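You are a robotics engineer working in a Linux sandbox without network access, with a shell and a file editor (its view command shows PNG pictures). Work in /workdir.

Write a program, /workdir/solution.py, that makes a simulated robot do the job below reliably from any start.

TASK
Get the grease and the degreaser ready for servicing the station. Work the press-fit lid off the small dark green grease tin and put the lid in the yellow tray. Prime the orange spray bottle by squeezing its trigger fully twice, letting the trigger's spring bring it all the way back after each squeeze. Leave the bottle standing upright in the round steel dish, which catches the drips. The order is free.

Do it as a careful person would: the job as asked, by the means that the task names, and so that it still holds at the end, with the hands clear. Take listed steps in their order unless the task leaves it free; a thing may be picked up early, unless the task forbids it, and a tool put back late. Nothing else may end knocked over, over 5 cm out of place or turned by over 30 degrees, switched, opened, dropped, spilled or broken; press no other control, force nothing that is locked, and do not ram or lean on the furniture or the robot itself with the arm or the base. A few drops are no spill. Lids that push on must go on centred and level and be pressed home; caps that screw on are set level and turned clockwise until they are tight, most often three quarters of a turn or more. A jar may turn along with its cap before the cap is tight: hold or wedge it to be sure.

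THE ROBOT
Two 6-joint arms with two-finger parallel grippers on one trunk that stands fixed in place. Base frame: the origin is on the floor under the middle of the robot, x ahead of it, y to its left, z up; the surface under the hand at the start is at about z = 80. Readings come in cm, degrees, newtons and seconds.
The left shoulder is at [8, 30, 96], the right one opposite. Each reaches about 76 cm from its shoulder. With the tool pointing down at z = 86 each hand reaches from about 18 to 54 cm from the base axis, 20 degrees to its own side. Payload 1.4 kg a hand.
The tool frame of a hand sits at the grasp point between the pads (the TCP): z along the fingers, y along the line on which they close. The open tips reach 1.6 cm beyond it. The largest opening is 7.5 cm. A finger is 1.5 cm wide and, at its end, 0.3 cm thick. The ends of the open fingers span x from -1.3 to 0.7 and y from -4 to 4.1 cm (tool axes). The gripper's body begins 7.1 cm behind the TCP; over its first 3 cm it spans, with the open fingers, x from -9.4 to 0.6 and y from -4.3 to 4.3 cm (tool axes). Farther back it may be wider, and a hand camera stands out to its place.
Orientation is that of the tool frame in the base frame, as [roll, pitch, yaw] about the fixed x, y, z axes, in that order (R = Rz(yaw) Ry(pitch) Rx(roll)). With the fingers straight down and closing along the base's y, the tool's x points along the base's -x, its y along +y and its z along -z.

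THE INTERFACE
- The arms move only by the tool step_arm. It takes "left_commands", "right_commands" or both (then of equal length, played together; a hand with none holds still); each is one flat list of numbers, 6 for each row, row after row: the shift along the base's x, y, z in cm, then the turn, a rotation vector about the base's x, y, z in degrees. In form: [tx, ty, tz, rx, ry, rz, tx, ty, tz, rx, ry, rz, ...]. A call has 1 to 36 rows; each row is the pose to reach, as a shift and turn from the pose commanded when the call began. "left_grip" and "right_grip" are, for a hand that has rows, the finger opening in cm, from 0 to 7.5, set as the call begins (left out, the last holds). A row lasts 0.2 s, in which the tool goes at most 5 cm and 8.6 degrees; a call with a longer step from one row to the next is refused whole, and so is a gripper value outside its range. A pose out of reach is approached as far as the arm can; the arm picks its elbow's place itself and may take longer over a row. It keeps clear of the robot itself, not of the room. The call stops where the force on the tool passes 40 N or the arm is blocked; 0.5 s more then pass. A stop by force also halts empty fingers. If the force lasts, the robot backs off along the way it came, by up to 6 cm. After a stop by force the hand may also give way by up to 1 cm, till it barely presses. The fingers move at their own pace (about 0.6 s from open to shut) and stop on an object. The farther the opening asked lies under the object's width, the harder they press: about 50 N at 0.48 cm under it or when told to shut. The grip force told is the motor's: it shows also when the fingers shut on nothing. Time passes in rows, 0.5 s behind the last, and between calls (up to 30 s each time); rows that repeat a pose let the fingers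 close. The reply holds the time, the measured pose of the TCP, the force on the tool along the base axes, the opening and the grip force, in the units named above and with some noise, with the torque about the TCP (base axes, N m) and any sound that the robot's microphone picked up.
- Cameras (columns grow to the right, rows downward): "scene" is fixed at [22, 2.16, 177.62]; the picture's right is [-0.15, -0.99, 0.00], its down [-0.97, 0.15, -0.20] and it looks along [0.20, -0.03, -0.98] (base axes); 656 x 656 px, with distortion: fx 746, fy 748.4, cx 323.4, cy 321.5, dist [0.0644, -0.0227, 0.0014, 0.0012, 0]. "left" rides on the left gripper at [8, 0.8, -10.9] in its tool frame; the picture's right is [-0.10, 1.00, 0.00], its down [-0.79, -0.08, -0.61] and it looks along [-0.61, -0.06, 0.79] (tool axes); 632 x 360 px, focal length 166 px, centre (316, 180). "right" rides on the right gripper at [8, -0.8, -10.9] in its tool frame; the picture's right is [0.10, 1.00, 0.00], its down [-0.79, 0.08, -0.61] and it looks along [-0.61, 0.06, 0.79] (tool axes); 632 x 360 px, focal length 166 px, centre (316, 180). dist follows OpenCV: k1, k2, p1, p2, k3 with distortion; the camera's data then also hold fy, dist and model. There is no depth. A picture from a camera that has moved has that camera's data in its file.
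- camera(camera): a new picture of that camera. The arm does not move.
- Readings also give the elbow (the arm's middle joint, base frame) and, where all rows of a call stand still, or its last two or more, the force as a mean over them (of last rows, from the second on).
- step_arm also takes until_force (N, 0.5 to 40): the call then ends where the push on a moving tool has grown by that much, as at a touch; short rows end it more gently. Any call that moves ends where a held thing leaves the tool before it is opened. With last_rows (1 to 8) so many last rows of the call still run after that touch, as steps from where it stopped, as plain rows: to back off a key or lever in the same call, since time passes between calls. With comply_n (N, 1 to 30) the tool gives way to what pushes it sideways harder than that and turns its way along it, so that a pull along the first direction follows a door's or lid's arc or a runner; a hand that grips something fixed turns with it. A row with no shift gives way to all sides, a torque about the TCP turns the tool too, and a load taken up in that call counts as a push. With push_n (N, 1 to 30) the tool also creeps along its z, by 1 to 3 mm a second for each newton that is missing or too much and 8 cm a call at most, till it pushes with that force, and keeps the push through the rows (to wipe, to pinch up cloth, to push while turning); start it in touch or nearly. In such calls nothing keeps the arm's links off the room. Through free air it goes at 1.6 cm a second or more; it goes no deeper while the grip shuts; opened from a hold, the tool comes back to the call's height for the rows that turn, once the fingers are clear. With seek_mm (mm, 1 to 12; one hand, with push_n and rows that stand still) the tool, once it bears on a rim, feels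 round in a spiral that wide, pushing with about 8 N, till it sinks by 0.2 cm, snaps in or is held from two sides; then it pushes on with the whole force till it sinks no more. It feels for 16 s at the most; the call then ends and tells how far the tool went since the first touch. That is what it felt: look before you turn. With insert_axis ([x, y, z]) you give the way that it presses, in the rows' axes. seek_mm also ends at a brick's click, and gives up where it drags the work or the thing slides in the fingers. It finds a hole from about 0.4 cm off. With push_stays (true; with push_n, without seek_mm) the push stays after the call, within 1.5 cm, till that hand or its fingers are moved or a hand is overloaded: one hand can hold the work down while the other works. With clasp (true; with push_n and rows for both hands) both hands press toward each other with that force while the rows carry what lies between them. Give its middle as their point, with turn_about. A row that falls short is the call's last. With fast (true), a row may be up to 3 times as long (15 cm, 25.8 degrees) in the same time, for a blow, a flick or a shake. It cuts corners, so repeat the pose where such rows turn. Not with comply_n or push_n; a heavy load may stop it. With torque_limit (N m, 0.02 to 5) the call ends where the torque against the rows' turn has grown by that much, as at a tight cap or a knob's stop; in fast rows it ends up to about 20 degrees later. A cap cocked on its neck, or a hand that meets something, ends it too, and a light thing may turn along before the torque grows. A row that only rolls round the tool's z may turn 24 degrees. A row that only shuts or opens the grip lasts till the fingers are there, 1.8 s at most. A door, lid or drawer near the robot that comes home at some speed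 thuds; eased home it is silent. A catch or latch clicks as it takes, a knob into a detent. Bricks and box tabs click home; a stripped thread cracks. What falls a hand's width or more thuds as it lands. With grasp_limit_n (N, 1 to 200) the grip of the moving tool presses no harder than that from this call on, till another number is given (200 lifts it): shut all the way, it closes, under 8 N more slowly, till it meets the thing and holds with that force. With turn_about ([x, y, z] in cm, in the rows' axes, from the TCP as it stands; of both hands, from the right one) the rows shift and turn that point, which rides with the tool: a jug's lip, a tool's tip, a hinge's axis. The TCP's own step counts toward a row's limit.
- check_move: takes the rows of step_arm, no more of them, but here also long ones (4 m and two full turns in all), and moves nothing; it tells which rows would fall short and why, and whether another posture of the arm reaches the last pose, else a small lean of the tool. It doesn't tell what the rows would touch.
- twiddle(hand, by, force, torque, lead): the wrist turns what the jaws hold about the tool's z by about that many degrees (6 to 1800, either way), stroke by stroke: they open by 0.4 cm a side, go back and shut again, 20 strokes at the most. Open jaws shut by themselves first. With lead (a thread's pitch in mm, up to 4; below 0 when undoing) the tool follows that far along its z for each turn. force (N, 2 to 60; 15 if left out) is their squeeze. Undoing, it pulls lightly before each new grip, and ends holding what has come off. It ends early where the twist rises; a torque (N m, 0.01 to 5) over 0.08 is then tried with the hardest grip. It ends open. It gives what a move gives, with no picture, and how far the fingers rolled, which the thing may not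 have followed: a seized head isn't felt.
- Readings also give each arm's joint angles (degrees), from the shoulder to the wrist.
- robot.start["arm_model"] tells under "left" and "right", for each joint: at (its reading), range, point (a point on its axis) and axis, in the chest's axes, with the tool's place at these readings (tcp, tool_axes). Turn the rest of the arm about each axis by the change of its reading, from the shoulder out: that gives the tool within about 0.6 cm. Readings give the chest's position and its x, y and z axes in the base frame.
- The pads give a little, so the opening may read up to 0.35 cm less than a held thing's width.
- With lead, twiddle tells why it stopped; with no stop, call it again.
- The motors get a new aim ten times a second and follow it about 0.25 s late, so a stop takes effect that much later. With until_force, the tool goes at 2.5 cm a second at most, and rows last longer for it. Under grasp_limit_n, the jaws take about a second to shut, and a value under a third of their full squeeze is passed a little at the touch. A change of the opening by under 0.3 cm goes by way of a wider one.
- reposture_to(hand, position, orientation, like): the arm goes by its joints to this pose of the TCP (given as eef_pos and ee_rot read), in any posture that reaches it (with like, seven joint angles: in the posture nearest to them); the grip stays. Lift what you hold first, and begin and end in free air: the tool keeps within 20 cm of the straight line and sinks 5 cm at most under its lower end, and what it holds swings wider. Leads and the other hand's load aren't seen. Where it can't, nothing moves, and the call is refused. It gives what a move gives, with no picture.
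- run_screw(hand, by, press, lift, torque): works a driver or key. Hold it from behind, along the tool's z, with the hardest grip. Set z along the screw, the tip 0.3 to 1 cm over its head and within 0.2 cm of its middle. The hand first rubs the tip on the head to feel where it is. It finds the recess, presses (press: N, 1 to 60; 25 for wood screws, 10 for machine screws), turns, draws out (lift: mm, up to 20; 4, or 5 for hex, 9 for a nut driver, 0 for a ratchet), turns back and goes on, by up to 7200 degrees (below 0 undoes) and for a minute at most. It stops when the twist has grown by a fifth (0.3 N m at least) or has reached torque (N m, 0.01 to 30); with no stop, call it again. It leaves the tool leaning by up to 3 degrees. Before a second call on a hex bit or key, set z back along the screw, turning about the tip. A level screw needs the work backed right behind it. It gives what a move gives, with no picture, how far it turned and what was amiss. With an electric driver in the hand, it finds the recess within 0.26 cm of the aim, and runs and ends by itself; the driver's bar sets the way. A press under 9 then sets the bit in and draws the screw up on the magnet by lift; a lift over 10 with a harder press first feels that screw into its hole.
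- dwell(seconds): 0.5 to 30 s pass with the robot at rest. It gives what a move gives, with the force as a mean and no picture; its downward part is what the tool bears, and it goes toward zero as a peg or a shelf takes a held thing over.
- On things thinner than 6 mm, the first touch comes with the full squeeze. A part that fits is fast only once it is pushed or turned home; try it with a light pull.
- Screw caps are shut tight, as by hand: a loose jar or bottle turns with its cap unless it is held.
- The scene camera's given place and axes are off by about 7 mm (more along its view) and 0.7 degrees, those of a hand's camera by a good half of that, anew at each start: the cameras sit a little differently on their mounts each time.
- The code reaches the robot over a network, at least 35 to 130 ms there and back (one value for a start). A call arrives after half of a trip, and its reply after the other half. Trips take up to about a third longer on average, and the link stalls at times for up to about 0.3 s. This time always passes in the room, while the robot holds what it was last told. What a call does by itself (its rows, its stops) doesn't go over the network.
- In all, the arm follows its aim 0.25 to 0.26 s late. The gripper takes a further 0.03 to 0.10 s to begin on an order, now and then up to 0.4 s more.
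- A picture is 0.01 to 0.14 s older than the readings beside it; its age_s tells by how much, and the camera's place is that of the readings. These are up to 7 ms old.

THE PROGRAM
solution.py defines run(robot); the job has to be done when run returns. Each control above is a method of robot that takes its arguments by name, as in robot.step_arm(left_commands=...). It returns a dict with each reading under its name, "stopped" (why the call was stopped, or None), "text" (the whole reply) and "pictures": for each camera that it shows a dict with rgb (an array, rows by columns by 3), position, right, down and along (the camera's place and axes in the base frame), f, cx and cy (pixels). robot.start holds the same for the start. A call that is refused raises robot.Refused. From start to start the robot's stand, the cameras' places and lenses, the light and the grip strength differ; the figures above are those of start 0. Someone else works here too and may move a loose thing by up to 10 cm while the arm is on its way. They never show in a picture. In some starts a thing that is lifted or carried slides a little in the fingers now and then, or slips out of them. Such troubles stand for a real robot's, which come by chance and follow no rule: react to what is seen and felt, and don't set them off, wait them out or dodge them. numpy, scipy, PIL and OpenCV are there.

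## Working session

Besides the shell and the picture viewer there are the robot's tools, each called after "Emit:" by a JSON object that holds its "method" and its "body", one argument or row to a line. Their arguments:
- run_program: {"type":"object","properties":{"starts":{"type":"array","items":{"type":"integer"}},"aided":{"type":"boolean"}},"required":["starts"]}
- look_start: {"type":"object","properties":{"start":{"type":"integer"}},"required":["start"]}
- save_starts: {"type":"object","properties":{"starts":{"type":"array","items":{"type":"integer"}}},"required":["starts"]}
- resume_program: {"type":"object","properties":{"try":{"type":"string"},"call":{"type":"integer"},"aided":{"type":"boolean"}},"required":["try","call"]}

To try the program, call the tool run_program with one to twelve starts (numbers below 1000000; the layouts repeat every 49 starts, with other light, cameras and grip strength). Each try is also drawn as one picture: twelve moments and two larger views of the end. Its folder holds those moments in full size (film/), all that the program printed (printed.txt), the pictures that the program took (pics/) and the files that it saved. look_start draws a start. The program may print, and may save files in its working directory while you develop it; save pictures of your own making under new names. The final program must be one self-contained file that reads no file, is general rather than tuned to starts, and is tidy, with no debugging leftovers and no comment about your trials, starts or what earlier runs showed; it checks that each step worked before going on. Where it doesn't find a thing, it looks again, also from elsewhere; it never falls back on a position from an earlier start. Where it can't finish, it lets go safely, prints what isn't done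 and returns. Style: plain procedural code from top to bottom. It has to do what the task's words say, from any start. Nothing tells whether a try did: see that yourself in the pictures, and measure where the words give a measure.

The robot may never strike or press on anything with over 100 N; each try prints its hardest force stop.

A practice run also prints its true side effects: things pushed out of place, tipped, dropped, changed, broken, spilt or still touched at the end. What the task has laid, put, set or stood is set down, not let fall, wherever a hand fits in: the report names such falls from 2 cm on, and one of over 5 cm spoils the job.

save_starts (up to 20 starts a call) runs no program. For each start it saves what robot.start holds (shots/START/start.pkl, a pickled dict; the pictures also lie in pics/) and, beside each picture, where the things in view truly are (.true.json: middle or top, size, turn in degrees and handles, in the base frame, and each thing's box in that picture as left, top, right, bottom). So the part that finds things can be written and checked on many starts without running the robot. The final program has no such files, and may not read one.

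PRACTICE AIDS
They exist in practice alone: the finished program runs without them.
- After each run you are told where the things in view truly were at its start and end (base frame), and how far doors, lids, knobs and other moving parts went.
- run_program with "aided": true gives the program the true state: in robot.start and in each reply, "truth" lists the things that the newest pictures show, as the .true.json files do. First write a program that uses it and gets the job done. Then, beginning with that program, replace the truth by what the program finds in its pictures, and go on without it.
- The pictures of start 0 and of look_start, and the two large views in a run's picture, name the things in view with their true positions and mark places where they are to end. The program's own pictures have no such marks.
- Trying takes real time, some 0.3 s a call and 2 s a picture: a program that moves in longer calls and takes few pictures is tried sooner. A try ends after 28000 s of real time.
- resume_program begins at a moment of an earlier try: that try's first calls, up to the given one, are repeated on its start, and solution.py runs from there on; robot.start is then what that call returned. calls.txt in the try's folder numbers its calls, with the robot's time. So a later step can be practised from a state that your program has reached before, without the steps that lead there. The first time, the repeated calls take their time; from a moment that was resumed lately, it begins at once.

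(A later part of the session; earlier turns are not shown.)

Emit:
{"method": "run_program", "body": {
  "starts": [1,2,3,4,5,6],
  "aided": true
}}

```text
start 1: the program ran to its end; ended at 255 s after 225 calls; force stops 0; side effects: none; picture: runs/013_start1/film.png
truly, at the start (base frame, cm): grease tin middle [53.2, 4.0, 82.5], turned -90.0 degrees; degreaser bottle trigger middle [50.2, -6.1, 98.0], turned to -0.0 degrees (shut 0.0, open 20.0); degreaser bottle middle [50.2, -9.2, 91.2], turned -90.0 degrees; parts dish top [53.0, -26.0, 81.4], turned -90.0 degrees; steel parts dish middle [53.0, -26.0, 82.1], turned -90.0 degrees; reject tray middle [51.0, 18.0, 80.6], turned -90.0 degrees; grease tin lid middle [53.2, 4.0, 84.8], turned -90.0 degrees; wide-bore cylinder body middle [71.6, 30.5, 81.5], turned 82.0 degrees; wide-bore cylinder body middle [71.4, 35.4, 81.5], turned -136.0 degrees; spare end cap middle [71.5, 23.7, 80.7], turned -90.0 degrees; wide-bore cylinder body middle [71.5, 40.7, 81.5], turned 46.0 degrees; spare end cap middle [71.5, 18.7, 80.7], turned -90.0 degrees; wide-bore cylinder body middle [71.5, 45.3, 81.5], turned -99.0 degrees; narrow-bore cylinder body middle [76.6, 30.3, 81.5], turned -42.0 degrees; upper coils middle [76.5, 24.9, 81.7], slid to 0.0 (shut 0.0, open 0.8); narrow-bore cylinder body middle [76.5, 35.6, 81.5], turned 164.0 degrees
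truly, at the end (base frame, cm): grease tin middle [53.5, 4.1, 82.5], turned -86.0 degrees; degreaser bottle trigger middle [51.9, -22.7, 99.4], turned to -0.0 degrees (shut 0.0, open 20.0); degreaser bottle middle [52.4, -25.7, 92.6], turned -82.0 degrees; steel parts dish middle [53.0, -26.0, 82.1], turned -90.0 degrees; grease tin lid middle [50.6, 18.7, 80.8], turned -74.0 degrees; reject tray middle [50.3, 18.7, 80.6], turned -87.0 degrees; wide-bore cylinder body middle [71.4, 35.4, 81.5], turned -136.0 degrees; wide-bore cylinder body middle [71.6, 30.5, 81.5], turned 82.0 degrees
truly, parts that move: degreaser bottle trigger turns from 0 (shut) to 20 (open) degrees: -0 at the start, -0 to 20 on the way, -0 at the end; upper coils slides from 0 (shut) to 8 (open) mm: 0 at the start, 0 to 0 on the way, 0 at the end; spring feeder slide slides from 0 (shut) to 66 (open) mm: 0 at the start, 0 to 0 on the way, 0 at the end
 q [39, 35, 103, -23, 84, -21]  
see#47 t 168.8 r tin [51.46  6.17 87.8 ] [ 7.33 32.57] -36 | 0.94 d 0.1 tip [0.06 0.92 1.69] w 4.37 [[51.6, 6.8, 89.4], -101.0, 35]
see#49 t 168.8 l tin [51.59  5.18 86.89] [ 8.07 29.8 ] -38 | 0.84 d 0.0 tip [-0.19  0.04  3.56] w 4.63 [[51.6, 6.8, 89.4], -101.0, 35]
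   gap 0.07 [-3.3, -2.3, -5.0] 4.59 4.37
   gap 0.13 [-9.1, -1.5, -7.4] 4.59 4.37
   gap 0.21 [-9.3, -2.5, -7.3] 4.59 4.37
   gap 0.25 [-10.4, -3.3, -8.7] 4.59 4.37
note       l t 179.8 p [53.17, 12.22, 97.21] F [-1.8, -0.2, -3.1] w 4.59 51.1 q [9, 43, 55, 59, 47, -16]  ['heard: pop']
   gap 6.67 [-1.8, -0.2, -3.1] 4.59 4.37
see#51 t 183.4 l tray [51.66 18.23 79.24] [ 1.87 -1.34] -2 | 0.82 d 0.8 tip [ 0.08  0.01 11.18] w 4.59 [[51.0, 18.0, 80.6], -90.0, 0]
see#52 t 189.1 l tray [51.34 18.05 79.41] [ 0.85 -2.34] -1 | 0.69 d 0.4 tip [0.08 0.44 5.99] w 4.59 [[51.0, 18.0, 80.6], -90.0, 0]
lid down   l t 194.1 p [50.98, 18.16, 81.85] F [1.9, -0.2, 2.7] w 4.59 51.1 q [15, 36, 95, 22, 91, 0]  
[[51.5, 18.3, 81.9], -76.0, 8]
see#54 t 199.2 r open tin [51.25  6.31 89.3 ] [11.12 35.74] -36 | 0.87 d 0.2 tip [0.04 0.94 1.8 ] w 4.35 [[51.5, 7.1, 90.7], -99.0, 41]
see#55 t 201.9 l open tin [51.35  5.17 87.73] [11.5  33.49] -37 | 0.95 d 0.7 tip [-2.5  -0.81 12.12] w 6.79 [[51.5, 7.1, 90.7], -99.0, 41]
see#56 t 206.5 l open tin [51.28  4.96 88.07] [10.85 33.59] -37 | 0.93 d 0.4 tip [-1.98  0.67  7.66] w 6.79 [[51.5, 7.2, 90.7], -99.0, 41]
see#57 t 209.6 l open tin [51.33  4.99 88.05] [10.61 33.57] -37 | 0.94 d 0.1 tip [-1.88 -0.06  7.97] w 6.79 [[51.5, 7.2, 90.7], -99.0, 41]
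see#58 t 214.2 l open tin [51.35  4.99 88.09] [10.22 33.54] -37 | 0.93 d 0.0 tip [-1.05  0.12  5.48] w 6.79 [[51.5, 7.2, 90.7], -98.0, 41]
see#59 t 218.2 l open tin [51.35  5.03 88.16] [10.17 33.53] -37 | 0.93 d 0.1 tip [-0.83  0.13  5.54] w 6.79 [[51.5, 7.2, 90.8], -98.0, 41]
see#60 t 222.6 l open tin [51.43  5.15 88.23] [10.25 33.68] -37 | 0.90 d 0.2 tip [0.17 0.07 3.87] w 6.79 [[51.5, 7.3, 90.8], -98.0, 41]
grip       l t 226.2 p [52.04, 8.62, 92.2] F [-0.9, 0.5, 1.3] w 4.42 35.9 q [12, 41, 73, 38, 44, -9]  
see#61 t 226.2 l open tin [51.42  5.15 88.2 ] [10.04 33.55] -37 | 0.93 d 0.0 tip [0.18 0.12 3.85] w 4.42 [[51.5, 7.3, 90.8], -98.0, 41]
see#62 t 241.1 l open tin [53.19  4.35 82.41] [ 3.61 -2.28] -30 | 0.93 d 0.1 tip [0.21 0.06 3.81] w 4.42 [[53.1, 4.5, 85.0], -87.0, 3]
tin down   l t 244.4 p [53.35, 3.92, 85.2] F [0.2, -0.8, 0.1] w 4.42 35.7 q [30, 53, 58, 45, 94, 1]  
[[53.5, 4.1, 82.5], -86.0, 0]

start 2: the program ran to its end; ended at 40 s after 37 calls; force stops 0; side effects: cleaner is still touched; picture: runs/013_start2/film.png
truly, at the start (base frame, cm): grease tin middle [48.2, 4.0, 82.5], turned -90.0 degrees; degreaser bottle trigger middle [45.2, -6.1, 98.0], turned to -0.0 degrees (shut 0.0, open 20.0); degreaser bottle middle [45.2, -9.2, 91.2], turned -90.0 degrees; parts dish top [48.0, -26.0, 81.4], turned -90.0 degrees; steel parts dish middle [48.0, -26.0, 82.1], turned -90.0 degrees; reject tray middle [46.0, 18.0, 80.6], turned -90.0 degrees; grease tin lid middle [48.2, 4.0, 84.8], turned -90.0 degrees; wide-bore cylinder body middle [66.6, 30.5, 81.5], turned 82.0 degrees; wide-bore cylinder body middle [66.4, 35.4, 81.5], turned -136.0 degrees; spare end cap middle [66.5, 23.7, 80.7], turned -90.0 degrees; wide-bore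 cylinder body middle [66.5, 40.7, 81.5], turned 46.0 degrees; spare end cap middle [66.5, 18.7, 80.7], turned -90.0 degrees; wide-bore cylinder body middle [66.5, 45.3, 81.5], turned -99.0 degrees; narrow-bore cylinder body middle [71.6, 30.3, 81.5], turned -42.0 degrees; upper coils middle [71.5, 24.9, 81.7], slid to 0.0 (shut 0.0, open 0.8); coil spring middle [71.5, 24.9, 80.9], turned 153.0 degrees
truly, at the end (base frame, cm): grease tin middle [48.2, 4.0, 82.5], turned -90.0 degrees; degreaser bottle trigger middle [45.1, -6.2, 104.3], turned to -0.0 degrees (shut 0.0, open 20.0); degreaser bottle middle [45.1, -9.4, 97.5], turned -92.0 degrees; grease tin lid middle [48.2, 4.0, 84.8], turned -90.0 degrees; steel parts dish middle [48.0, -26.0, 82.1], turned -90.0 degrees; reject tray middle [46.0, 18.0, 80.6], turned -90.0 degrees; wide-bore cylinder body middle [66.4, 35.4, 81.5], turned -136.0 degrees; wide-bore cylinder body middle [66.6, 30.5, 81.5], turned 82.0 degrees; spare end cap middle [66.5, 23.7, 80.7], turned -90.0 degrees; spare end cap middle [66.5, 18.7, 80.7], turned -90.0 degrees; upper coils middle [71.2, 17.5, 81.7], slid to 0.0 (shut 0.0, open 0.8); red disc part middle [81.0, -25.5, 83.9], turned -90.0 degrees; coil spring middle [71.2, 17.5, 80.9], turned 76.0 degrees; narrow-bore cylinder body middle [71.5, 35.6, 81.5], turned 164.0 degrees; narrow-bore cylinder body middle [71.6, 30.3, 81.5], turned -42.0 degrees; narrow-bore cylinder body middle [71.7, 40.5, 81.5], turned -116.0 degrees
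truly, parts that move: degreaser bottle trigger turns from 0 (shut) to 20 (open) degrees: -0 at the start, -0 to -0 on the way, -0 at the end; upper coils slides from 0 (shut) to 8 (open) mm: 0 at the start, 0 to 0 on the way, 0 at the end; spring feeder slide slides from 0 (shut) to 66 (open) mm: 0 at the start, 0 to 0 on the way, 0 at the end
calib left [ 1.    0.29 -0.86] 1.00
calib right [ 0.09  0.25 -0.48] 0.98
find#0 dish 0.55 [ 47.  -26.5  80. ] 0.0 [[48.0, -26.0, 82.1], -90.0, 0]
find#1 bottle 0.99 [43.92 -9.87 80.  ] 82 [[45.2, -9.2, 91.2], -90.0, 0]
find#2 bottle 0.99 [43.94 -9.88 80.  ] 82 [[45.2, -9.2, 91.2], -90.0, 0]
see#3 t 9.1 r bottle [44.25 -8.58 80.49] [-0.07 -3.77] 91 | 0.83 d 1.4 tip [ 1.18 10.06 15.01] w 4.69 [[45.2, -9.2, 91.2], -90.0, 0] [[45.2, -6.1, 98.0], -0.0]
see#4 t 12.6 r bottle [44.8  -8.92 81.15] [-1.   -3.36] 93 | 0.85 d 0.9 tip [ 0.28  3.08 14.8 ] w 4.69 [[45.2, -9.2, 91.2], -90.0, 0] [[45.2, -6.1, 98.0], -0.0]
see#5 t 17.0 r bottle [44.79 -8.84 81.17] [-1.13 -3.13] 92 | 0.81 d 0.1 tip [-0.09  1.25 15.49] w 4.69 [[45.2, -9.2, 91.2], -90.0, 0] [[45.2, -6.1, 98.0], -0.0]
see#6 t 21.3 r bottle [44.85 -9.09 81.15] [-0.9  -2.81] 92 | 0.72 d 0.3 tip [ 0.2  -0.02 15.44] w 4.69 [[45.2, -9.2, 91.2], -90.0, 0] [[45.2, -6.1, 98.0], -0.0]
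see#7 t 25.9 r bottle [44.81 -9.17 81.19] [-0.31 -2.68] 93 | 0.70 d 0.1 tip [ 0.05 -1.06 15.3 ] w 4.69 [[45.2, -9.2, 91.2], -89.0, 0] [[45.2, -6.1, 98.0], -0.0]
grip       r t 29.6 p [44.21, -9.9, 96.47] F [-0.9, 0.1, -0.7] w 3.28 36.0 q [42, 13, 148, -72, 129, 2]  
see#8 t 29.6 r bottle [44.87 -9.16 81.19] [-0.71 -2.78] 93 | 0.78 d 0.1 tip [ 0.02 -1.13 15.31] w 3.28 [[45.2, -9.2, 91.2], -89.0, 0] [[45.2, -6.1, 98.0], -0.0]
see#9 t 35.7 r bottle [45.81 -9.16 87.81] [-2.82 -2.49] 95 | 0.77 d 0.8 tip [-0.03 -0.97 15.24] w 3.28 [[45.6, -9.1, 97.5], -90.0, 2] [[45.3, -6.0, 104.3], -0.0]
see#10 t 37.7 r bottle [44.94 -9.45 87.66] [-1.4 -2.3] 93 | 0.79 d 0.0 tip [-0.03 -0.99 15.25] w 3.28 [[45.0, -9.4, 97.5], -92.0, 1] [[45.1, -6.3, 104.2], -0.0]
find#11 dish 0.24 [ 49.  -26.5  80. ] 0.0 [[48.0, -26.0, 82.1], -90.0, 0]
Not done: the dish was not found

start 3: the program ran to its end; ended at 258 s after 224 calls; force stops 0; side effects: none; picture: runs/013_start3/film.png
truly, at the start (base frame, cm): grease tin middle [58.2, 9.0, 82.5], turned -90.0 degrees; degreaser bottle trigger middle [55.2, -1.1, 98.0], turned to -0.0 degrees (shut 0.0, open 20.0); degreaser bottle middle [55.2, -4.2, 91.2], turned -90.0 degrees; parts dish top [58.0, -21.0, 81.4], turned -90.0 degrees; reject tray middle [56.0, 23.0, 80.6], turned -90.0 degrees; steel parts dish middle [58.0, -21.0, 82.1], turned -90.0 degrees; grease tin lid middle [58.2, 9.0, 84.8], turned -90.0 degrees; spare end cap middle [76.5, 28.7, 80.7], turned -90.0 degrees; wide-bore cylinder body middle [76.6, 35.5, 81.5], turned 82.0 degrees; spare end cap middle [76.5, 23.7, 80.7], turned -90.0 degrees; wide-bore cylinder body middle [76.4, 40.4, 81.5], turned -136.0 degrees; wide-bore cylinder body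 middle [76.5, 45.7, 81.5], turned 46.0 degrees; upper coils middle [81.5, 29.9, 81.7], slid to 0.0 (shut 0.0, open 0.8); upper coils middle [81.5, 27.5, 81.7], slid to 0.0 (shut 0.0, open 0.8); coil spring middle [81.5, 29.9, 80.9], turned 153.0 degrees; coil spring middle [81.5, 27.5, 80.9], turned -12.0 degrees
truly, at the end (base frame, cm): grease tin middle [57.9, 9.4, 82.5], turned -92.0 degrees; degreaser bottle trigger middle [57.3, -16.0, 99.4], turned to -0.0 degrees (shut 0.0, open 20.0); degreaser bottle middle [57.7, -19.0, 92.6], turned -83.0 degrees; reject tray middle [55.8, 23.5, 80.6], turned -89.0 degrees; steel parts dish middle [58.0, -21.0, 82.1], turned -90.0 degrees; grease tin lid middle [56.7, 23.1, 80.8], turned -75.0 degrees
truly, parts that move: degreaser bottle trigger turns from 0 (shut) to 20 (open) degrees: -0 at the start, -0 to 20 on the way, -0 at the end; upper coils slides from 0 (shut) to 8 (open) mm: 0 at the start, 0 to 0 on the way, 0 at the end; spring feeder slide slides from 0 (shut) to 66 (open) mm: 0 at the start, 0 to 0 on the way, 0 at the end
 [40, 43, 88, -18, 79, -22]  
see#47 t 174.3 r tin [53.57 10.99 88.47] [ 3.69 32.01] -31 | 0.97 d 0.2 tip [-0.03  0.77  1.74] w 4.37 [[53.9, 11.6, 89.1], -108.0, 34]
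see#49 t 174.3 l tin [53.8   9.51 86.77] [ 7.31 29.61] -34 | 0.82 d 0.0 tip [-0.11  0.13  3.48] w 4.62 [[53.9, 11.6, 89.1], -108.0, 34]
note       l t 180.2 p [54.21, 13.29, 92.14] F [3.7, -0.2, -1.2] w 4.58 50.3 q [7, 45, 64, 48, 47, -16]  ['heard: pop']
   gap 1.69 [3.7, -0.2, -1.2] 4.58 4.37
   gap 3.41 [-4.1, -0.3, -2.7] 4.58 4.37
   gap 5.55 [-8.7, -0.8, -3.1] 4.58 4.37
see#51 t 186.8 l tray [57.22 22.71 79.28] [1.42 0.42] 1 | 0.70 d 2.5 tip [-1.67  0.89  9.64] w 4.58 [[56.0, 23.0, 80.6], -90.0, 0]
see#52 t 191.7 l tray [57.08 22.67 79.35] [0.97 0.72] 1 | 0.70 d 0.2 tip [-0.04 -0.04  6.28] w 4.58 [[56.0, 23.0, 80.6], -90.0, 0]
lid down   l t 197.3 p [56.71, 22.69, 82.04] F [2.1, -0.1, 7.0] w 4.58 50.3 q [8, 46, 78, 30, 91, 1]  
[[57.0, 23.0, 82.2], -76.0, 2]
see#54 t 202.9 r open tin [53.54 10.85 89.58] [ 2.3  31.24] -31 | 0.85 d 0.0 tip [-0.04  0.77  1.74] w 4.37 [[53.8, 11.4, 90.3], -107.0, 33]
see#55 t 205.7 l open tin [54.2   9.37 87.33] [ 5.62 29.77] -33 | 0.95 d 0.7 tip [-2.99 -0.99 11.7 ] w 6.78 [[53.8, 11.4, 90.3], -107.0, 33]
see#56 t 210.7 l open tin [54.06  8.96 87.65] [ 5.28 29.75] -33 | 0.92 d 0.5 tip [-2.23  0.58  7.68] w 6.78 [[53.8, 11.5, 90.4], -107.0, 33]
see#57 t 214.0 l open tin [54.04  9.09 87.71] [ 5.18 29.8 ] -33 | 0.92 d 0.1 tip [-1.75 -0.11  7.99] w 6.78 [[53.8, 11.5, 90.4], -107.0, 33]
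see#58 t 216.8 l open tin [54.02  9.05 87.93] [ 5.04 29.72] -33 | 0.93 d 0.2 tip [-0.87  0.07  5.58] w 6.78 [[53.8, 11.5, 90.4], -107.0, 33]
   settle left [-0.04  0.03 -0.48] [-0.16 -0.45 -0.16]
see#59 t 221.3 l open tin [53.94  9.08 87.93] [ 5.06 29.72] -33 | 0.91 d 0.1 tip [-0.09  0.25  3.54] w 6.78 [[53.8, 11.5, 90.4], -107.0, 33]
see#60 t 222.8 l open tin [53.9   9.15 87.98] [ 5.14 29.74] -33 | 0.88 d 0.1 tip [ 0.03 -0.01  3.8 ] w 6.78 [[53.8, 11.5, 90.4], -107.0, 33]
grip       l t 226.1 p [53.79, 12.39, 92.22] F [6.0, 0.0, 0.0] w 4.41 37.7 q [9, 40, 72, 39, 50, -10]  
see#61 t 226.1 l open tin [53.92  9.17 88.01] [ 5.03 29.51] -33 | 0.92 d 0.0 tip [-0.15  0.13  3.79] w 4.41 [[53.8, 11.6, 90.4], -107.0, 33]
see#62 t 241.9 l open tin [58.59  8.48 82.83] [ 1.   -0.86] -20 | 0.90 d 0.1 tip [-0.09  0.1   3.74] w 4.41 [[58.2, 9.2, 85.5], -91.0, 1]
tin down   l t 247.5 p [57.52, 8.94, 85.02] F [-12.0, 5.6, -0.1] w 4.41 38.4 q [23, 60, 46, 51, 92, 0]  
[[57.8, 9.4, 82.6], -92.0, 1]

start 4: the program ran to its end; ended at 187 s after 158 calls; force stops 0; side effects: grease tin tipped; grease tin was pushed out of place; grease tin is still touched; picture: runs/013_start4/film.png
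truly, at the start (base frame, cm): grease tin middle [53.2, 14.0, 82.5], turned -90.0 degrees; degreaser bottle trigger middle [50.2, 3.9, 98.0], turned to -0.0 degrees (shut 0.0, open 20.0); degreaser bottle middle [50.2, 0.8, 91.2], turned -90.0 degrees; parts dish top [53.0, -16.0, 81.4], turned -90.0 degrees; reject tray middle [51.0, 28.0, 80.6], turned -90.0 degrees; steel parts dish middle [53.0, -16.0, 82.1], turned -90.0 degrees; grease tin lid middle [53.2, 14.0, 84.8], turned -90.0 degrees; spare end cap middle [71.5, 28.7, 80.7], turned -90.0 degrees; wide-bore cylinder body middle [71.4, 45.4, 81.5], turned -136.0 degrees; tray of spare parts middle [76.5, 31.2, 80.6], turned -90.0 degrees; wide-bore cylinder body middle [71.5, 50.7, 81.5], turned 46.0 degrees; tray of empty bodies middle [76.5, 48.0, 80.6], turned -90.0 degrees; wide plastic piston middle [81.4, 33.7, 81.2], turned -90.0 degrees; narrow-bore cylinder body middle [76.7, 50.5, 81.5], turned -116.0 degrees; wide-bore cylinder body middle [81.4, 40.5, 81.5], turned -115.0 degrees
truly, at the end (base frame, cm): grease tin middle [51.7, 16.4, 89.0], turned -113.0 degrees; degreaser bottle trigger middle [51.0, -13.9, 99.4], turned to -0.0 degrees (shut 0.0, open 20.0); degreaser bottle middle [51.7, -16.9, 92.6], turned -77.0 degrees; parts dish top [53.0, -16.0, 81.4], turned -90.0 degrees; grease tin lid middle [52.0, 17.8, 90.8], turned -111.0 degrees; reject tray middle [51.0, 28.0, 80.6], turned -90.0 degrees; spare end cap middle [71.5, 28.7, 80.7], turned -90.0 degrees; spare end cap middle [71.5, 33.7, 80.7], turned -90.0 degrees; upper coils middle [76.2, 27.5, 81.7], slid to 0.0 (shut 0.0, open 0.8); coil spring middle [76.2, 27.5, 80.9], turned 76.0 degrees; upper coils middle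 [76.7, 30.0, 81.7], slid to 0.0 (shut 0.0, open 0.8); coil spring middle [76.7, 30.0, 80.9], turned -173.0 degrees; upper coils middle [76.5, 32.5, 81.7], slid to 0.0 (shut 0.0, open 0.8); tray of spare parts middle [76.5, 31.2, 80.6], turned -90.0 degrees; coil spring middle [76.5, 32.5, 80.9], turned -12.0 degrees; wide-bore cylinder body middle [71.6, 40.5, 81.5], turned 82.0 degrees
truly, parts that move: degreaser bottle trigger turns from 0 (shut) to 20 (open) degrees: -0 at the start, -0 to 20 on the way, -0 at the end; upper coils slides from 0 (shut) to 8 (open) mm: 0 at the start, 0 to 0 on the way, 0 at the end; spring feeder slide slides from 0 (shut) to 66 (open) mm: 0 at the start, 0 to 0 on the way, 0 at the end
.49 0.02 5.36] w 4.56 [[52.1, 14.8, 87.4], -110.0, 34]
see#38 t 133.4 l tin [52.09 13.8  86.36] [ 6.58 30.39] -30 | 0.79 d 0.1 tip [0.53 0.   5.3 ] w 4.56 [[52.1, 15.4, 88.6], -111.0, 34]
see#39 t 139.2 r tin [53.04 14.55 85.24] [ 5.94 32.91] -28 | 0.73 d 1.6 tip [ 0.22 -8.59  1.42] w 7.52 [[52.1, 15.4, 88.6], -111.0, 34]
see#40 t 143.3 r tin [52.87 14.39 85.6 ] [ 5.88 33.24] -28 | 0.75 d 0.4 tip [-0.06 -3.41  0.86] w 7.52 [[52.2, 15.4, 88.6], -111.0, 34]
see#41 t 146.7 r tin [52.76 14.22 85.59] [ 6.42 32.98] -29 | 0.75 d 0.2 tip [ 0.04 -1.09  1.39] w 7.52 [[52.1, 15.4, 88.4], -111.0, 34]
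see#42 t 148.4 r tin [52.72 14.23 85.7 ] [ 6.58 32.99] -29 | 0.76 d 0.1 tip [0.03 0.79 1.32] w 7.52 [[52.1, 15.4, 88.5], -111.0, 34]
grip       r t 152.1 p [52.56, 14.37, 87.03] F [-3.3, -3.7, 1.4] w 4.36 34.0 q [42, 50, 80, -12, 78, -20]  
see#43 t 152.1 r tin [52.8  14.14 85.76] [ 6.4  33.13] -28 | 0.87 d 0.1 tip [-0.04  0.92  1.31] w 4.36 [[52.2, 15.4, 88.5], -111.0, 34]
see#45 t 152.1 l tin [52.09 14.01 86.41] [ 5.8  30.63] -30 | 0.76 d 0.2 tip [0.72 0.05 5.14] w 4.56 [[52.2, 15.4, 88.5], -111.0, 34]
see#46 t 161.7 l tin [52.11 13.76 86.11] [ 6.28 30.8 ] -30 | 0.80 d 0.3 tip [-2.93 -0.41 11.58] w 6.45 [[52.1, 15.4, 88.3], -111.0, 34]
see#47 t 166.7 l tin [52.01 13.65 86.11] [ 6.53 30.88] -30 | 0.78 d 0.1 tip [-1.91  0.26  7.98] w 6.45 [[52.1, 15.4, 88.3], -111.0, 34]
see#48 t 169.6 l tin [51.97 13.75 86.24] [ 6.68 30.94] -30 | 0.82 d 0.2 tip [-0.79  0.11  5.59] w 6.45 [[52.1, 15.4, 88.3], -111.0, 34]
see#49 t 174.1 l tin [51.88 13.67 86.09] [ 6.94 30.91] -30 | 0.85 d 0.2 tip [0.   0.04 3.97] w 6.45 [[52.1, 15.5, 88.2], -111.0, 34]
grip       l t 177.6 p [52.04, 16.98, 90.32] F [2.2, 0.1, 0.1] w 4.6 35.0 q [3, 38, 80, 39, 47, -13]  
see#50 t 177.6 l tin [51.87 13.72 86.05] [ 6.93 30.77] -30 | 0.83 d 0.1 tip [0.05 0.1  3.89] w 4.6 [[52.1, 15.5, 88.2], -111.0, 34]
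   gap -0.03 [-4.7, -1.6, -2.9] 4.59 4.32
   gap 0.05 [-7.4, -3.1, -5.3] 4.59 4.32
   gap 0.11 [-10.6, -3.7, -6.2] 4.59 4.32
   gap 0.18 [-3.3, -4.1, -6.1] 4.59 4.32
note       l t 187.4 p [52.88, 20.74, 96.3] F [0.6, 0.2, -1.2] w 0.02 44.1 q [-2, 40, 63, 59, 46, -20] stopped in row 3 (left hand): the held thing left the tool; the commanded pose is now the measured one ['stopped in row 3 (left hand): the held thing left the tool; the commanded pose is now the measured one']
Not done: the left arm was stopped: stopped in row 3 (left hand): the held thing left the tool; the commanded pose is now the measured one

start 5: the program ran to its end; ended at 92 s after 84 calls; force stops 0; side effects: none; picture: runs/013_start5/film.png
truly, at the start (base frame, cm): grease tin middle [53.2, 9.0, 82.5], turned -90.0 degrees; degreaser bottle trigger middle [50.2, -1.1, 98.0], turned to -0.0 degrees (shut 0.0, open 20.0); degreaser bottle middle [50.2, -4.2, 91.2], turned -90.0 degrees; parts dish top [53.0, -21.0, 81.4], turned -90.0 degrees; reject tray middle [51.0, 23.0, 80.6], turned -90.0 degrees; steel parts dish middle [53.0, -21.0, 82.1], turned -90.0 degrees; grease tin lid middle [53.2, 9.0, 84.8], turned -90.0 degrees; spare end cap middle [71.5, 28.7, 80.7], turned -90.0 degrees; wide-bore cylinder body middle [71.6, 35.5, 81.5], turned 82.0 degrees; spare end cap middle [71.5, 23.7, 80.7], turned -90.0 degrees; wide-bore cylinder body middle [71.4, 40.4, 81.5], turned -136.0 degrees; wide-bore cylinder body middle [71.5, 45.7, 81.5], turned 46.0 degrees; upper coils middle [76.5, 29.9, 81.7], slid to 0.0 (shut 0.0, open 0.8); upper coils middle [76.5, 27.5, 81.7], slid to 0.0 (shut 0.0, open 0.8); coil spring middle [76.5, 29.9, 80.9], turned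 153.0 degrees; coil spring middle [76.5, 27.5, 80.9], turned -12.0 degrees
truly, at the end (base frame, cm): grease tin middle [53.2, 9.0, 82.5], turned -90.0 degrees; degreaser bottle trigger middle [52.4, -18.8, 99.4], turned to -0.0 degrees (shut 0.0, open 20.0); degreaser bottle middle [52.6, -21.9, 92.6], turned -85.0 degrees; parts dish top [53.0, -21.0, 81.4], turned -90.0 degrees; steel parts dish middle [53.0, -21.0, 82.1], turned -90.0 degrees; reject tray middle [51.0, 23.0, 80.6], turned -90.0 degrees; grease tin lid middle [53.2, 9.0, 84.8], turned -90.0 degrees; upper coils middle [87.0, -38.6, 92.9], slid to 0.0 (shut 0.0, open 0.8); coil spring middle [87.0, -38.6, 92.1], turned -90.0 degrees; wide-bore cylinder body middle [71.6, 35.5, 81.5], turned 82.0 degrees; wide-bore cylinder body middle [71.4, 40.4, 81.5], turned -136.0 degrees; spare end cap middle [71.5, 28.7, 80.7], turned -90.0 degrees
truly, parts that move: degreaser bottle trigger turns from 0 (shut) to 20 (open) degrees: -0 at the start, -0 to -0 on the way, -0 at the end; upper coils slides from 0 (shut) to 8 (open) mm: 0 at the start, 0 to 0 on the way, 0 at the end; spring feeder slide slides from 0 (shut) to 66 (open) mm: 0 at the start, 0 to 0 on the way, 0 at the end
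and out of reach, approached as far as the arm can: row 1 (row 1: joint 5, 6 at its end (1 is at the shoulder); short by 1.8 cm and 7.0 degrees)']
note       r t 83.9 p [43.91, -32.92, 96.62] F [0.0, 3.3, 0.8] w 7.46 0.0 q [-30, 30, 98, 77, 2, -111]  ['right hand out of reach, approached as far as the arm can: row 1 (row 1: joint 5, 6 at its end (1 is at the shoulder); short by 1.7 cm and 6.0 degrees)']
note       r t 84.6 p [44.04, -32.8, 96.62] F [-2.3, 4.8, 2.0] w 7.46 0.0 q [-30, 30, 98, 78, 2, -111]  ['right hand out of reach, approached as far as the arm can: row 1 (row 1: joint 5, 6 at its end (1 is at the shoulder); short by 1.8 cm and 6.0 degrees)']
note       r t 85.4 p [44.19, -32.79, 96.58] F [0.7, 1.4, 1.5] w 7.46 0.1 q [-30, 31, 97, 78, 2, -111]  ['right hand out of reach, approached as far as the arm can: row 1 (row 1: joint 5, 6 at its end (1 is at the shoulder); short by 1.6 cm and 6.0 degrees)']
   settle right [-7.48 -4.66  1.25] [  7.48 -11.34  30.21]
see#26 t 85.4 r bottle [ 54.1  -21.51  81.67] [-3.57 -7.67] -173 | 0.47 d 1.1 tip [ 9.11  6.61 16.58] w 7.46 [[52.6, -21.9, 92.6], -85.0, 0] [[52.4, -18.8, 99.4], -0.0]
note       r t 87.7 p [44.47, -32.63, 96.54] F [0.3, -0.2, -0.7] w 7.46 0.0 q [-29, 31, 97, 77, 2, -111]  ['right hand out of reach, approached as far as the arm can: row 1 (row 1: joint 5, 6 at its end (1 is at the shoulder); short by 1.6 cm and 6.0 degrees)']
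note       r t 88.5 p [44.57, -32.53, 96.57] F [-2.5, 2.3, 0.1] w 7.46 0.0 q [-29, 31, 97, 77, 2, -111]  ['right hand out of reach, approached as far as the arm can: row 1 (row 1: joint 5, 6 at its end (1 is at the shoulder); short by 1.6 cm and 6.0 degrees)']
note       r t 89.2 p [44.65, -32.41, 96.63] F [-1.6, 2.8, -0.2] w 7.46 0.0 q [-29, 32, 96, 78, 2, -111]  ['right hand out of reach, approached as far as the arm can: row 1 (row 1: joint 5, 6 at its end (1 is at the shoulder); short by 1.5 cm and 6.0 degrees)']
note       r t 90.0 p [44.8, -32.35, 96.6] F [-2.1, 3.5, 1.0] w 7.46 0.1 q [-28, 32, 96, 78, 2, -111]  ['right hand out of reach, approached as far as the arm can: row 1 (row 1: joint 5, 6 at its end (1 is at the shoulder); short by 1.7 cm and 6.0 degrees)']
   settle right [-7.52 -3.95  0.71] [  7.83 -10.06  29.31]
see#27 t 90.0 r bottle [ 53.06 -23.13  81.49] [-1.27 -3.89] -161 | 0.43 d 1.9 tip [ 9.01  3.98 15.71] w 7.46 [[52.6, -21.9, 92.6], -85.0, 0] [[52.4, -18.8, 99.4], -0.0]
Not done: the right camera did not find the bottle where it was expected

start 6: the program ran to its end; ended at 237 s after 217 calls; force stops 0; side effects: none; picture: runs/013_start6/film.png
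truly, at the start (base frame, cm): grease tin middle [48.2, 9.0, 82.5], turned -90.0 degrees; degreaser bottle trigger middle [45.2, -1.1, 98.0], turned to -0.0 degrees (shut 0.0, open 20.0); degreaser bottle middle [45.2, -4.2, 91.2], turned -90.0 degrees; parts dish top [48.0, -21.0, 81.4], turned -90.0 degrees; reject tray middle [46.0, 23.0, 80.6], turned -90.0 degrees; steel parts dish middle [48.0, -21.0, 82.1], turned -90.0 degrees; grease tin lid middle [48.2, 9.0, 84.8], turned -90.0 degrees; spare end cap middle [66.5, 28.7, 80.7], turned -90.0 degrees; wide-bore cylinder body middle [66.6, 35.5, 81.5], turned 82.0 degrees; spare end cap middle [66.5, 23.7, 80.7], turned -90.0 degrees; wide-bore cylinder body middle [66.4, 40.4, 81.5], turned -136.0 degrees; upper coils middle [71.5, 29.9, 81.7], slid to 0.0 (shut 0.0, open 0.8); upper coils middle [71.5, 27.5, 81.7], slid to 0.0 (shut 0.0, open 0.8); coil spring middle [71.5, 29.9, 80.9], turned 153.0 degrees; coil spring middle [71.5, 27.5, 80.9], turned -12.0 degrees; upper coils middle [71.2, 22.5, 81.7], slid to 0.0 (shut 0.0, open 0.8)
truly, at the end (base frame, cm): grease tin middle [48.2, 9.0, 82.5], turned -90.0 degrees; degreaser bottle trigger middle [46.8, -18.0, 99.4], turned to -0.0 degrees (shut 0.0, open 20.0); degreaser bottle middle [47.5, -21.0, 92.6], turned -77.0 degrees; grease tin lid middle [45.8, 22.9, 80.8], turned -73.0 degrees; reject tray middle [46.0, 22.8, 80.6], turned -90.0 degrees; steel parts dish middle [48.0, -21.0, 82.1], turned -90.0 degrees; wide-bore cylinder body middle [66.6, 35.5, 81.5], turned 82.0 degrees; wide-bore cylinder body middle [66.4, 40.4, 81.5], turned -136.0 degrees; spare end cap middle [66.5, 28.7, 80.7], turned -90.0 degrees; spare end cap middle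 [66.5, 23.7, 80.7], turned -90.0 degrees; upper coils middle [71.5, 29.9, 81.7], slid to 0.0 (shut 0.0, open 0.8); narrow-bore cylinder body middle [71.6, 35.3, 81.5], turned -42.0 degrees; upper coils middle [71.5, 27.5, 81.7], slid to 0.0 (shut 0.0, open 0.8); coil spring middle [71.5, 29.9, 80.9], turned 153.0 degrees; narrow-bore cylinder body middle [71.5, 40.6, 81.5], turned 164.0 degrees; coil spring middle [71.5, 27.5, 80.9], turned -12.0 degrees
truly, parts that move: degreaser bottle trigger turns from 0 (shut) to 20 (open) degrees: -0 at the start, -0 to 20 on the way, -0 at the end; upper coils slides from 0 (shut) to 8 (open) mm: 0 at the start, 0 to 0 on the way, 0 at the end; spring feeder slide slides from 0 (shut) to 66 (open) mm: 0 at the start, 0 to 0 on the way, 0 at the end
.9], -97.0, 32]
see#44 t 159.1 r tin [48.3   8.97 87.08] [ 6.89 29.15] -33 | 0.76 d 0.1 tip [-0.19  0.82  1.3 ] w 7.45 [[48.6, 9.9, 88.9], -97.0, 32]
grip       r t 163.0 p [47.94, 9.05, 88.44] F [1.6, 1.7, -0.8] w 4.35 39.3 q [41, 35, 108, -30, 80, -17]  
see#45 t 163.0 r tin [48.14  8.79 87.06] [ 6.91 28.69] -33 | 0.96 d 0.2 tip [-0.02  0.99  1.47] w 4.35 [[48.5, 9.9, 88.8], -97.0, 32]
see#47 t 163.0 l tin [48.32  8.46 87.22] [ 7.05 30.05] -33 | 0.87 d 0.0 tip [0.25 0.03 3.89] w 4.59 [[48.5, 9.9, 88.8], -97.0, 32]
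   gap 0.03 [-5.9, -2.1, -2.6] 4.58 4.34
   gap 0.19 [-5.7, -2.4, -4.1] 4.58 4.34
   gap 0.22 [-12.6, -3.4, -6.5] 4.58 4.34
   gap 0.27 [-11.0, -4.3, -7.2] 4.58 4.32
   gap 0.35 [-7.9, -5.8, -6.8] 4.58 4.31
note       l t 174.8 p [49.91, 16.01, 98.27] F [-6.3, -0.5, -3.3] w 4.58 56.9 q [4, 32, 71, 55, 46, -17]  ['heard: pop']
   gap 6.76 [-6.3, -0.5, -3.3] 4.58 4.31
see#49 t 178.6 l tray [46.88 22.48 79.48] [1.71 2.38] -1 | 0.72 d 1.4 tip [-0.59 -1.35 10.51] w 4.58 [[46.0, 23.0, 80.6], -90.0, 0]
see#50 t 182.8 l tray [46.54 22.81 79.67] [-0.67  1.56] 0 | 0.68 d 0.5 tip [ 0.38 -0.73  7.03] w 4.58 [[46.0, 23.0, 80.6], -90.0, 0]
lid down   l t 188.2 p [46.06, 22.87, 82.13] F [0.6, 0.3, 4.9] w 4.58 56.5 q [10, 26, 112, 17, 89, -2]  
[[46.2, 23.0, 81.6], -74.0, 5]
see#52 t 193.5 r open tin [47.65  9.   89.28] [10.54 33.35] -33 | 0.82 d 0.3 tip [-0.03  1.03  1.63] w 4.31 [[48.3, 10.3, 90.9], -95.0, 39]
see#53 t 197.6 l open tin [48.23  8.45 89.38] [ 9.86 34.82] -32 | 0.93 d 0.5 tip [-3.23 -0.1  11.12] w 6.78 [[48.3, 10.4, 91.0], -95.0, 39]
see#54 t 202.0 l open tin [48.01  8.43 89.47] [ 9.65 34.93] -31 | 0.92 d 0.2 tip [-1.48  0.17  8.09] w 6.78 [[48.3, 10.4, 91.0], -95.0, 39]
see#55 t 204.3 l open tin [48.01  8.48 89.47] [ 9.34 34.83] -31 | 0.92 d 0.0 tip [-0.8   0.01  5.81] w 6.78 [[48.3, 10.5, 91.0], -95.0, 39]
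see#56 t 206.1 l open tin [47.95  8.55 89.47] [ 9.13 34.82] -31 | 0.89 d 0.1 tip [ 0.12 -0.09  3.92] w 6.78 [[48.3, 10.5, 91.0], -95.0, 39]
grip       l t 209.1 p [48.33, 12.07, 93.32] F [-2.4, 0.2, 0.2] w 4.42 34.5 q [8, 30, 89, 34, 43, -7]  
see#57 t 209.1 l open tin [47.92  8.59 89.51] [ 9.07 34.72] -31 | 0.92 d 0.1 tip [0.12 0.08 3.7 ] w 4.42 [[48.3, 10.5, 91.0], -95.0, 39]
see#58 t 224.1 l open tin [48.13  8.61 82.66] [2.05 1.21] -27 | 0.89 d 0.1 tip [0.18 0.03 3.65] w 4.42 [[48.1, 9.1, 85.0], -90.0, 1]
tin down   l t 227.3 p [47.83, 8.77, 85.18] F [2.6, -1.7, 3.5] w 4.42 34.1 q [27, 34, 91, 29, 89, -1]  
[[48.2, 9.0, 82.5], -90.0, 0]
```

```bash
cd /workdir; cut -c1-230 runs/013_start4/printed.txt | grep -v "^see#.* r bottle" | head -60; grep -n "see#2[0-9]\|find\|note" runs/013_start5/printed.txt | cut -c1-200 | head -20
```

```text
calib left [ 0.55  0.37 -0.47] 0.96
calib right [ 0.24 -0.31 -0.2 ] 0.96
find#0 dish 0.70 [ 52.75 -18.    80.  ] 0.0 [[53.0, -16.0, 82.1], -90.0, 0]
find#1 bottle 0.93 [50.6  -0.81 80.  ] 94 [[50.2, 0.8, 91.2], -90.0, 0]
find#2 bottle 0.92 [50.61 -0.79 80.  ] 94 [[50.2, 0.8, 91.2], -90.0, 0]
grip       r t 25.8 p [51.02, -0.26, 94.28] F [-3.5, -2.8, 1.1] w 3.24 36.2 q [45, 32, 118, -57, 131, 0]  
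find#10 dish 0.70 [ 52.75 -18.    80.  ] 0.0 [[53.0, -16.0, 82.1], -90.0, 0]
find#12 dish 0.55 [ 53. -18.  80.] 0.0 [[53.0, -16.0, 82.1], -90.0, 0]
find#16 dish 0.46 [ 52.75 -18.    80.  ] 0.0 [[53.0, -16.0, 82.1], -90.0, 0]
find#17 bottle 0.85 [ 51.16 -21.09  80.  ] 115 [[51.8, -17.3, 92.6], -75.0, 0]
find#18 bottle 0.85 [ 51.16 -21.09  80.  ] 115 [[51.8, -17.3, 92.6], -75.0, 0]
find#19 bottle 0.84 [ 51.   -21.19  80.  ] 113 [[51.8, -17.3, 92.6], -75.0, 0]
note       r t 82.7 p [52.3, -17.28, 94.76] F [-2.9, -0.2, 1.0] w 4.79 27.0 q [14, 17, 141, -64, 85, -2]  ['heard: click']
squeeze    r t 82.7 p [52.3, -17.28, 94.76] F [-2.9, -0.2, 1.0] w 4.79 27.0 q [14, 17, 141, -64, 85, -2]  ['heard: click']
note       r t 95.9 p [52.34, -16.96, 94.78] F [-1.4, -0.2, 1.6] w 4.79 27.4 q [14, 17, 141, -64, 85, -2]  ['heard: click']
squeeze    r t 95.9 p [52.34, -16.96, 94.78] F [-1.4, -0.2, 1.6] w 4.79 27.4 q [14, 17, 141, -64, 85, -2]  ['heard: click']
find#29 tray 1.00 [51.35 27.36 80.  ] 0 [[51.0, 28.0, 80.6], -90.0, 0]
find#30 dish 0.48 [ 52.75 -18.    80.  ] 0.0 [[53.0, -16.0, 82.1], -90.0, 0]
find#31 tin 1.00 [53.16 12.68 80.  ] 0 0.78 [74.28  4.19 80.  ] 0 [[53.2, 14.0, 82.5], -90.0, 0]
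see#32 t 115.0 l tin [53.58 13.62 79.36] [ 1.62 -0.32] -20 | 0.92 d 1.2 tip [-3.67 -0.79 11.7 ] w 7.51 [[53.2, 14.0, 82.5], -90.0, 0]
see#33 t 118.1 l tin [53.56 13.88 79.48] [ 1.83 -0.41] -20 | 0.89 d 0.3 tip [-1.8  -0.21  7.95] w 7.51 [[53.2, 14.0, 82.5], -90.0, 0]
see#34 t 119.8 l tin [53.53 13.93 79.56] [ 1.96 -0.38] -20 | 0.87 d 0.1 tip [-0.84 -0.04  5.67] w 7.51 [[53.2, 14.0, 82.5], -90.0, 0]
see#35 t 121.4 l tin [53.47 13.91 79.64] [ 2.02 -0.42] -20 | 0.83 d 0.1 tip [ 0.03 -0.04  3.89] w 7.51 [[53.2, 14.0, 82.5], -90.0, 0]
grip       l t 124.9 p [53.21, 14.01, 85.06] F [-5.2, 1.2, 0.5] w 4.6 33.8 q [18, 43, 75, 38, 89, -1]  
see#36 t 124.9 l tin [53.44 13.89 79.69] [ 2.16 -0.75] -20 | 0.86 d 0.1 tip [0.22 0.02 3.91] w 4.6 [[53.2, 13.9, 82.5], -90.0, 0]
see#37 t 131.5 l tin [52.16 13.16 85.18] [ 4.9  31.22] -30 | 0.78 d 1.5 tip [0.49 0.02 5.36] w 4.56 [[52.1, 14.8, 87.4], -110.0, 34]
see#38 t 133.4 l tin [52.09 13.8  86.36] [ 6.58 30.39] -30 | 0.79 d 0.1 tip [0.53 0.   5.3 ] w 4.56 [[52.1, 15.4, 88.6], -111.0, 34]
see#39 t 139.2 r tin [53.04 14.55 85.24] [ 5.94 32.91] -28 | 0.73 d 1.6 tip [ 0.22 -8.59  1.42] w 7.52 [[52.1, 15.4, 88.6], -111.0, 34]
see#40 t 143.3 r tin [52.87 14.39 85.6 ] [ 5.88 33.24] -28 | 0.75 d 0.4 tip [-0.06 -3.41  0.86] w 7.52 [[52.2, 15.4, 88.6], -111.0, 34]
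see#41 t 146.7 r tin [52.76 14.22 85.59] [ 6.42 32.98] -29 | 0.75 d 0.2 tip [ 0.04 -1.09  1.39] w 7.52 [[52.1, 15.4, 88.4], -111.0, 34]
see#42 t 148.4 r tin [52.72 14.23 85.7 ] [ 6.58 32.99] -29 | 0.76 d 0.1 tip [0.03 0.79 1.32] w 7.52 [[52.1, 15.4, 88.5], -111.0, 34]
grip       r t 152.1 p [52.56, 14.37, 87.03] F [-3.3, -3.7, 1.4] w 4.36 34.0 q [42, 50, 80, -12, 78, -20]  
see#43 t 152.1 r tin [52.8  14.14 85.76] [ 6.4  33.13] -28 | 0.87 d 0.1 tip [-0.04  0.92  1.31] w 4.36 [[52.2, 15.4, 88.5], -111.0, 34]
see#45 t 152.1 l tin [52.09 14.01 86.41] [ 5.8  30.63] -30 | 0.76 d 0.2 tip [0.72 0.05 5.14] w 4.56 [[52.2, 15.4, 88.5], -111.0, 34]
see#46 t 161.7 l tin [52.11 13.76 86.11] [ 6.28 30.8 ] -30 | 0.80 d 0.3 tip [-2.93 -0.41 11.58] w 6.45 [[52.1, 15.4, 88.3], -111.0, 34]
see#47 t 166.7 l tin [52.01 13.65 86.11] [ 6.53 30.88] -30 | 0.78 d 0.1 tip [-1.91  0.26  7.98] w 6.45 [[52.1, 15.4, 88.3], -111.0, 34]
see#48 t 169.6 l tin [51.97 13.75 86.24] [ 6.68 30.94] -30 | 0.82 d 0.2 tip [-0.79  0.11  5.59] w 6.45 [[52.1, 15.4, 88.3], -111.0, 34]
see#49 t 174.1 l tin [51.88 13.67 86.09] [ 6.94 30.91] -30 | 0.85 d 0.2 tip [0.   0.04 3.97] w 6.45 [[52.1, 15.5, 88.2], -111.0, 34]
grip       l t 177.6 p [52.04, 16.98, 90.32] F [2.2, 0.1, 0.1] w 4.6 35.0 q [3, 38, 80, 39, 47, -13]  
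see#50 t 177.6 l tin [51.87 13.72 86.05] [ 6.93 30.77] -30 | 0.83 d 0.1 tip [0.05 0.1  3.89] w 4.6 [[52.1, 15.5, 88.2], -111.0, 34]
   gap -0.03 [-4.7, -1.6, -2.9] 4.59 4.32
   gap 0.05 [-7.4, -3.1, -5.3] 4.59 4.32
   gap 0.11 [-10.6, -3.7, -6.2] 4.59 4.32
   gap 0.18 [-3.3, -4.1, -6.1] 4.59 4.32
note       l t 187.4 p [52.88, 20.74, 96.3] F [0.6, 0.2, -1.2] w 0.02 44.1 q [-2, 40, 63, 59, 46, -20] stopped in row 3 (left hand): the held thing left the tool; the commanded pose is now the measured one ['stopped in row 3 (left
Not done: the left arm was stopped: stopped in row 3 (left hand): the held thing left the tool; the commanded pose is now the measured one
3:find#0 dish 0.81 [ 53.   -23.25  80.  ] 0.0 [[53.0, -21.0, 82.1], -90.0, 0]
4:find#1 bottle 0.92 [50.43 -6.59 80.  ] 94 [[50.2, -4.2, 91.2], -90.0, 0]
5:find#2 bottle 0.92 [50.44 -6.58 80.  ] 94 [[50.2, -4.2, 91.2], -90.0, 0]
15:find#11 dish 0.83 [ 53.   -23.25  80.  ] 0.0 [[53.0, -21.0, 82.1], -90.0, 0]
17:find#13 dish 0.42 [ 53.25 -22.75  80.  ] 0.0 [[53.0, -21.0, 82.1], -90.0, 0]
24:find#20 dish 0.57 [ 52.75 -23.    80.  ] 0.0 [[53.0, -21.0, 82.1], -90.0, 0]
25:find#21 bottle 0.68 [ 50.51 -22.86  80.  ] 178 [[52.6, -21.9, 92.6], -85.0, 0]
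26:find#22 bottle 0.71 [ 50.32 -22.85  80.  ] 178 [[52.6, -21.9, 92.6], -85.0, 0]
27:note       r t 74.3 p [42.59, -34.63, 96.56] F [-3.1, 5.2, 1.4] w 7.46 0.0 q [-33, 14, 120, 26, 5, -68]  ['right hand out of reach, approached as far as the arm can: row 9 (row 9: joint 5 at its en
28:find#23 bottle 0.72 [ 50.37 -22.85  80.  ] 176 [[52.6, -21.9, 92.6], -85.0, 0]
29:see#24 t 74.3 r bottle [ 54.05 -20.68  81.69] [-3.8  -7.57] -178 | 0.56 d 4.6 tip [ 9.86 10.18 16.97] w 7.46 [[52.6, -21.9, 92.6], -85.0, 0] [[52.4, -18.8, 99.4], -0.0]
30:note       r t 78.0 p [43.58, -33.65, 96.61] F [-3.7, 4.2, 0.7] w 7.46 0.0 q [-31, 28, 101, 72, 3, -109]  ['right hand out of reach, approached as far as the arm can: row 1 (row 1: joint 5 at its e
31:note       r t 78.7 p [43.64, -33.6, 96.62] F [-4.1, 3.4, -1.0] w 7.46 0.1 q [-31, 28, 100, 74, 3, -111]  ['right hand out of reach, approached as far as the arm can: row 1 (row 1: joint 5, 6 at it
32:note       r t 79.5 p [43.69, -33.29, 96.72] F [-2.6, 4.7, 2.9] w 7.46 0.0 q [-31, 29, 99, 77, 3, -111]  ['right hand out of reach, approached as far as the arm can: row 1 (row 1: joint 5, 6 at its
33:note       r t 80.2 p [43.71, -33.18, 96.72] F [-0.8, 2.9, 1.2] w 7.46 0.0 q [-30, 30, 98, 78, 3, -111]  ['right hand out of reach, approached as far as the arm can: row 1 (row 1: joint 5, 6 at its
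35:see#25 t 80.2 r bottle [ 54.76 -20.57  81.69] [ -6.21 -11.01] 179 | 0.55 d 0.7 tip [ 8.44  8.02 17.88] w 7.46 [[52.6, -21.9, 92.6], -85.0, 0] [[52.4, -18.8, 99.4], -0.0]
36:note       r t 83.1 p [43.9, -33.07, 96.64] F [-0.9, 3.2, -0.3] w 7.46 0.0 q [-30, 30, 98, 77, 3, -111]  ['right hand out of reach, approached as far as the arm can: row 1 (row 1: joint 5, 6 at its
37:note       r t 83.9 p [43.91, -32.92, 96.62] F [0.0, 3.3, 0.8] w 7.46 0.0 q [-30, 30, 98, 77, 2, -111]  ['right hand out of reach, approached as far as the arm can: row 1 (row 1: joint 5, 6 at its 
38:note       r t 84.6 p [44.04, -32.8, 96.62] F [-2.3, 4.8, 2.0] w 7.46 0.0 q [-30, 30, 98, 78, 2, -111]  ['right hand out of reach, approached as far as the arm can: row 1 (row 1: joint 5, 6 at its 
39:note       r t 85.4 p [44.19, -32.79, 96.58] F [0.7, 1.4, 1.5] w 7.46 0.1 q [-30, 31, 97, 78, 2, -111]  ['right hand out of reach, approached as far as the arm can: row 1 (row 1: joint 5, 6 at its 
```

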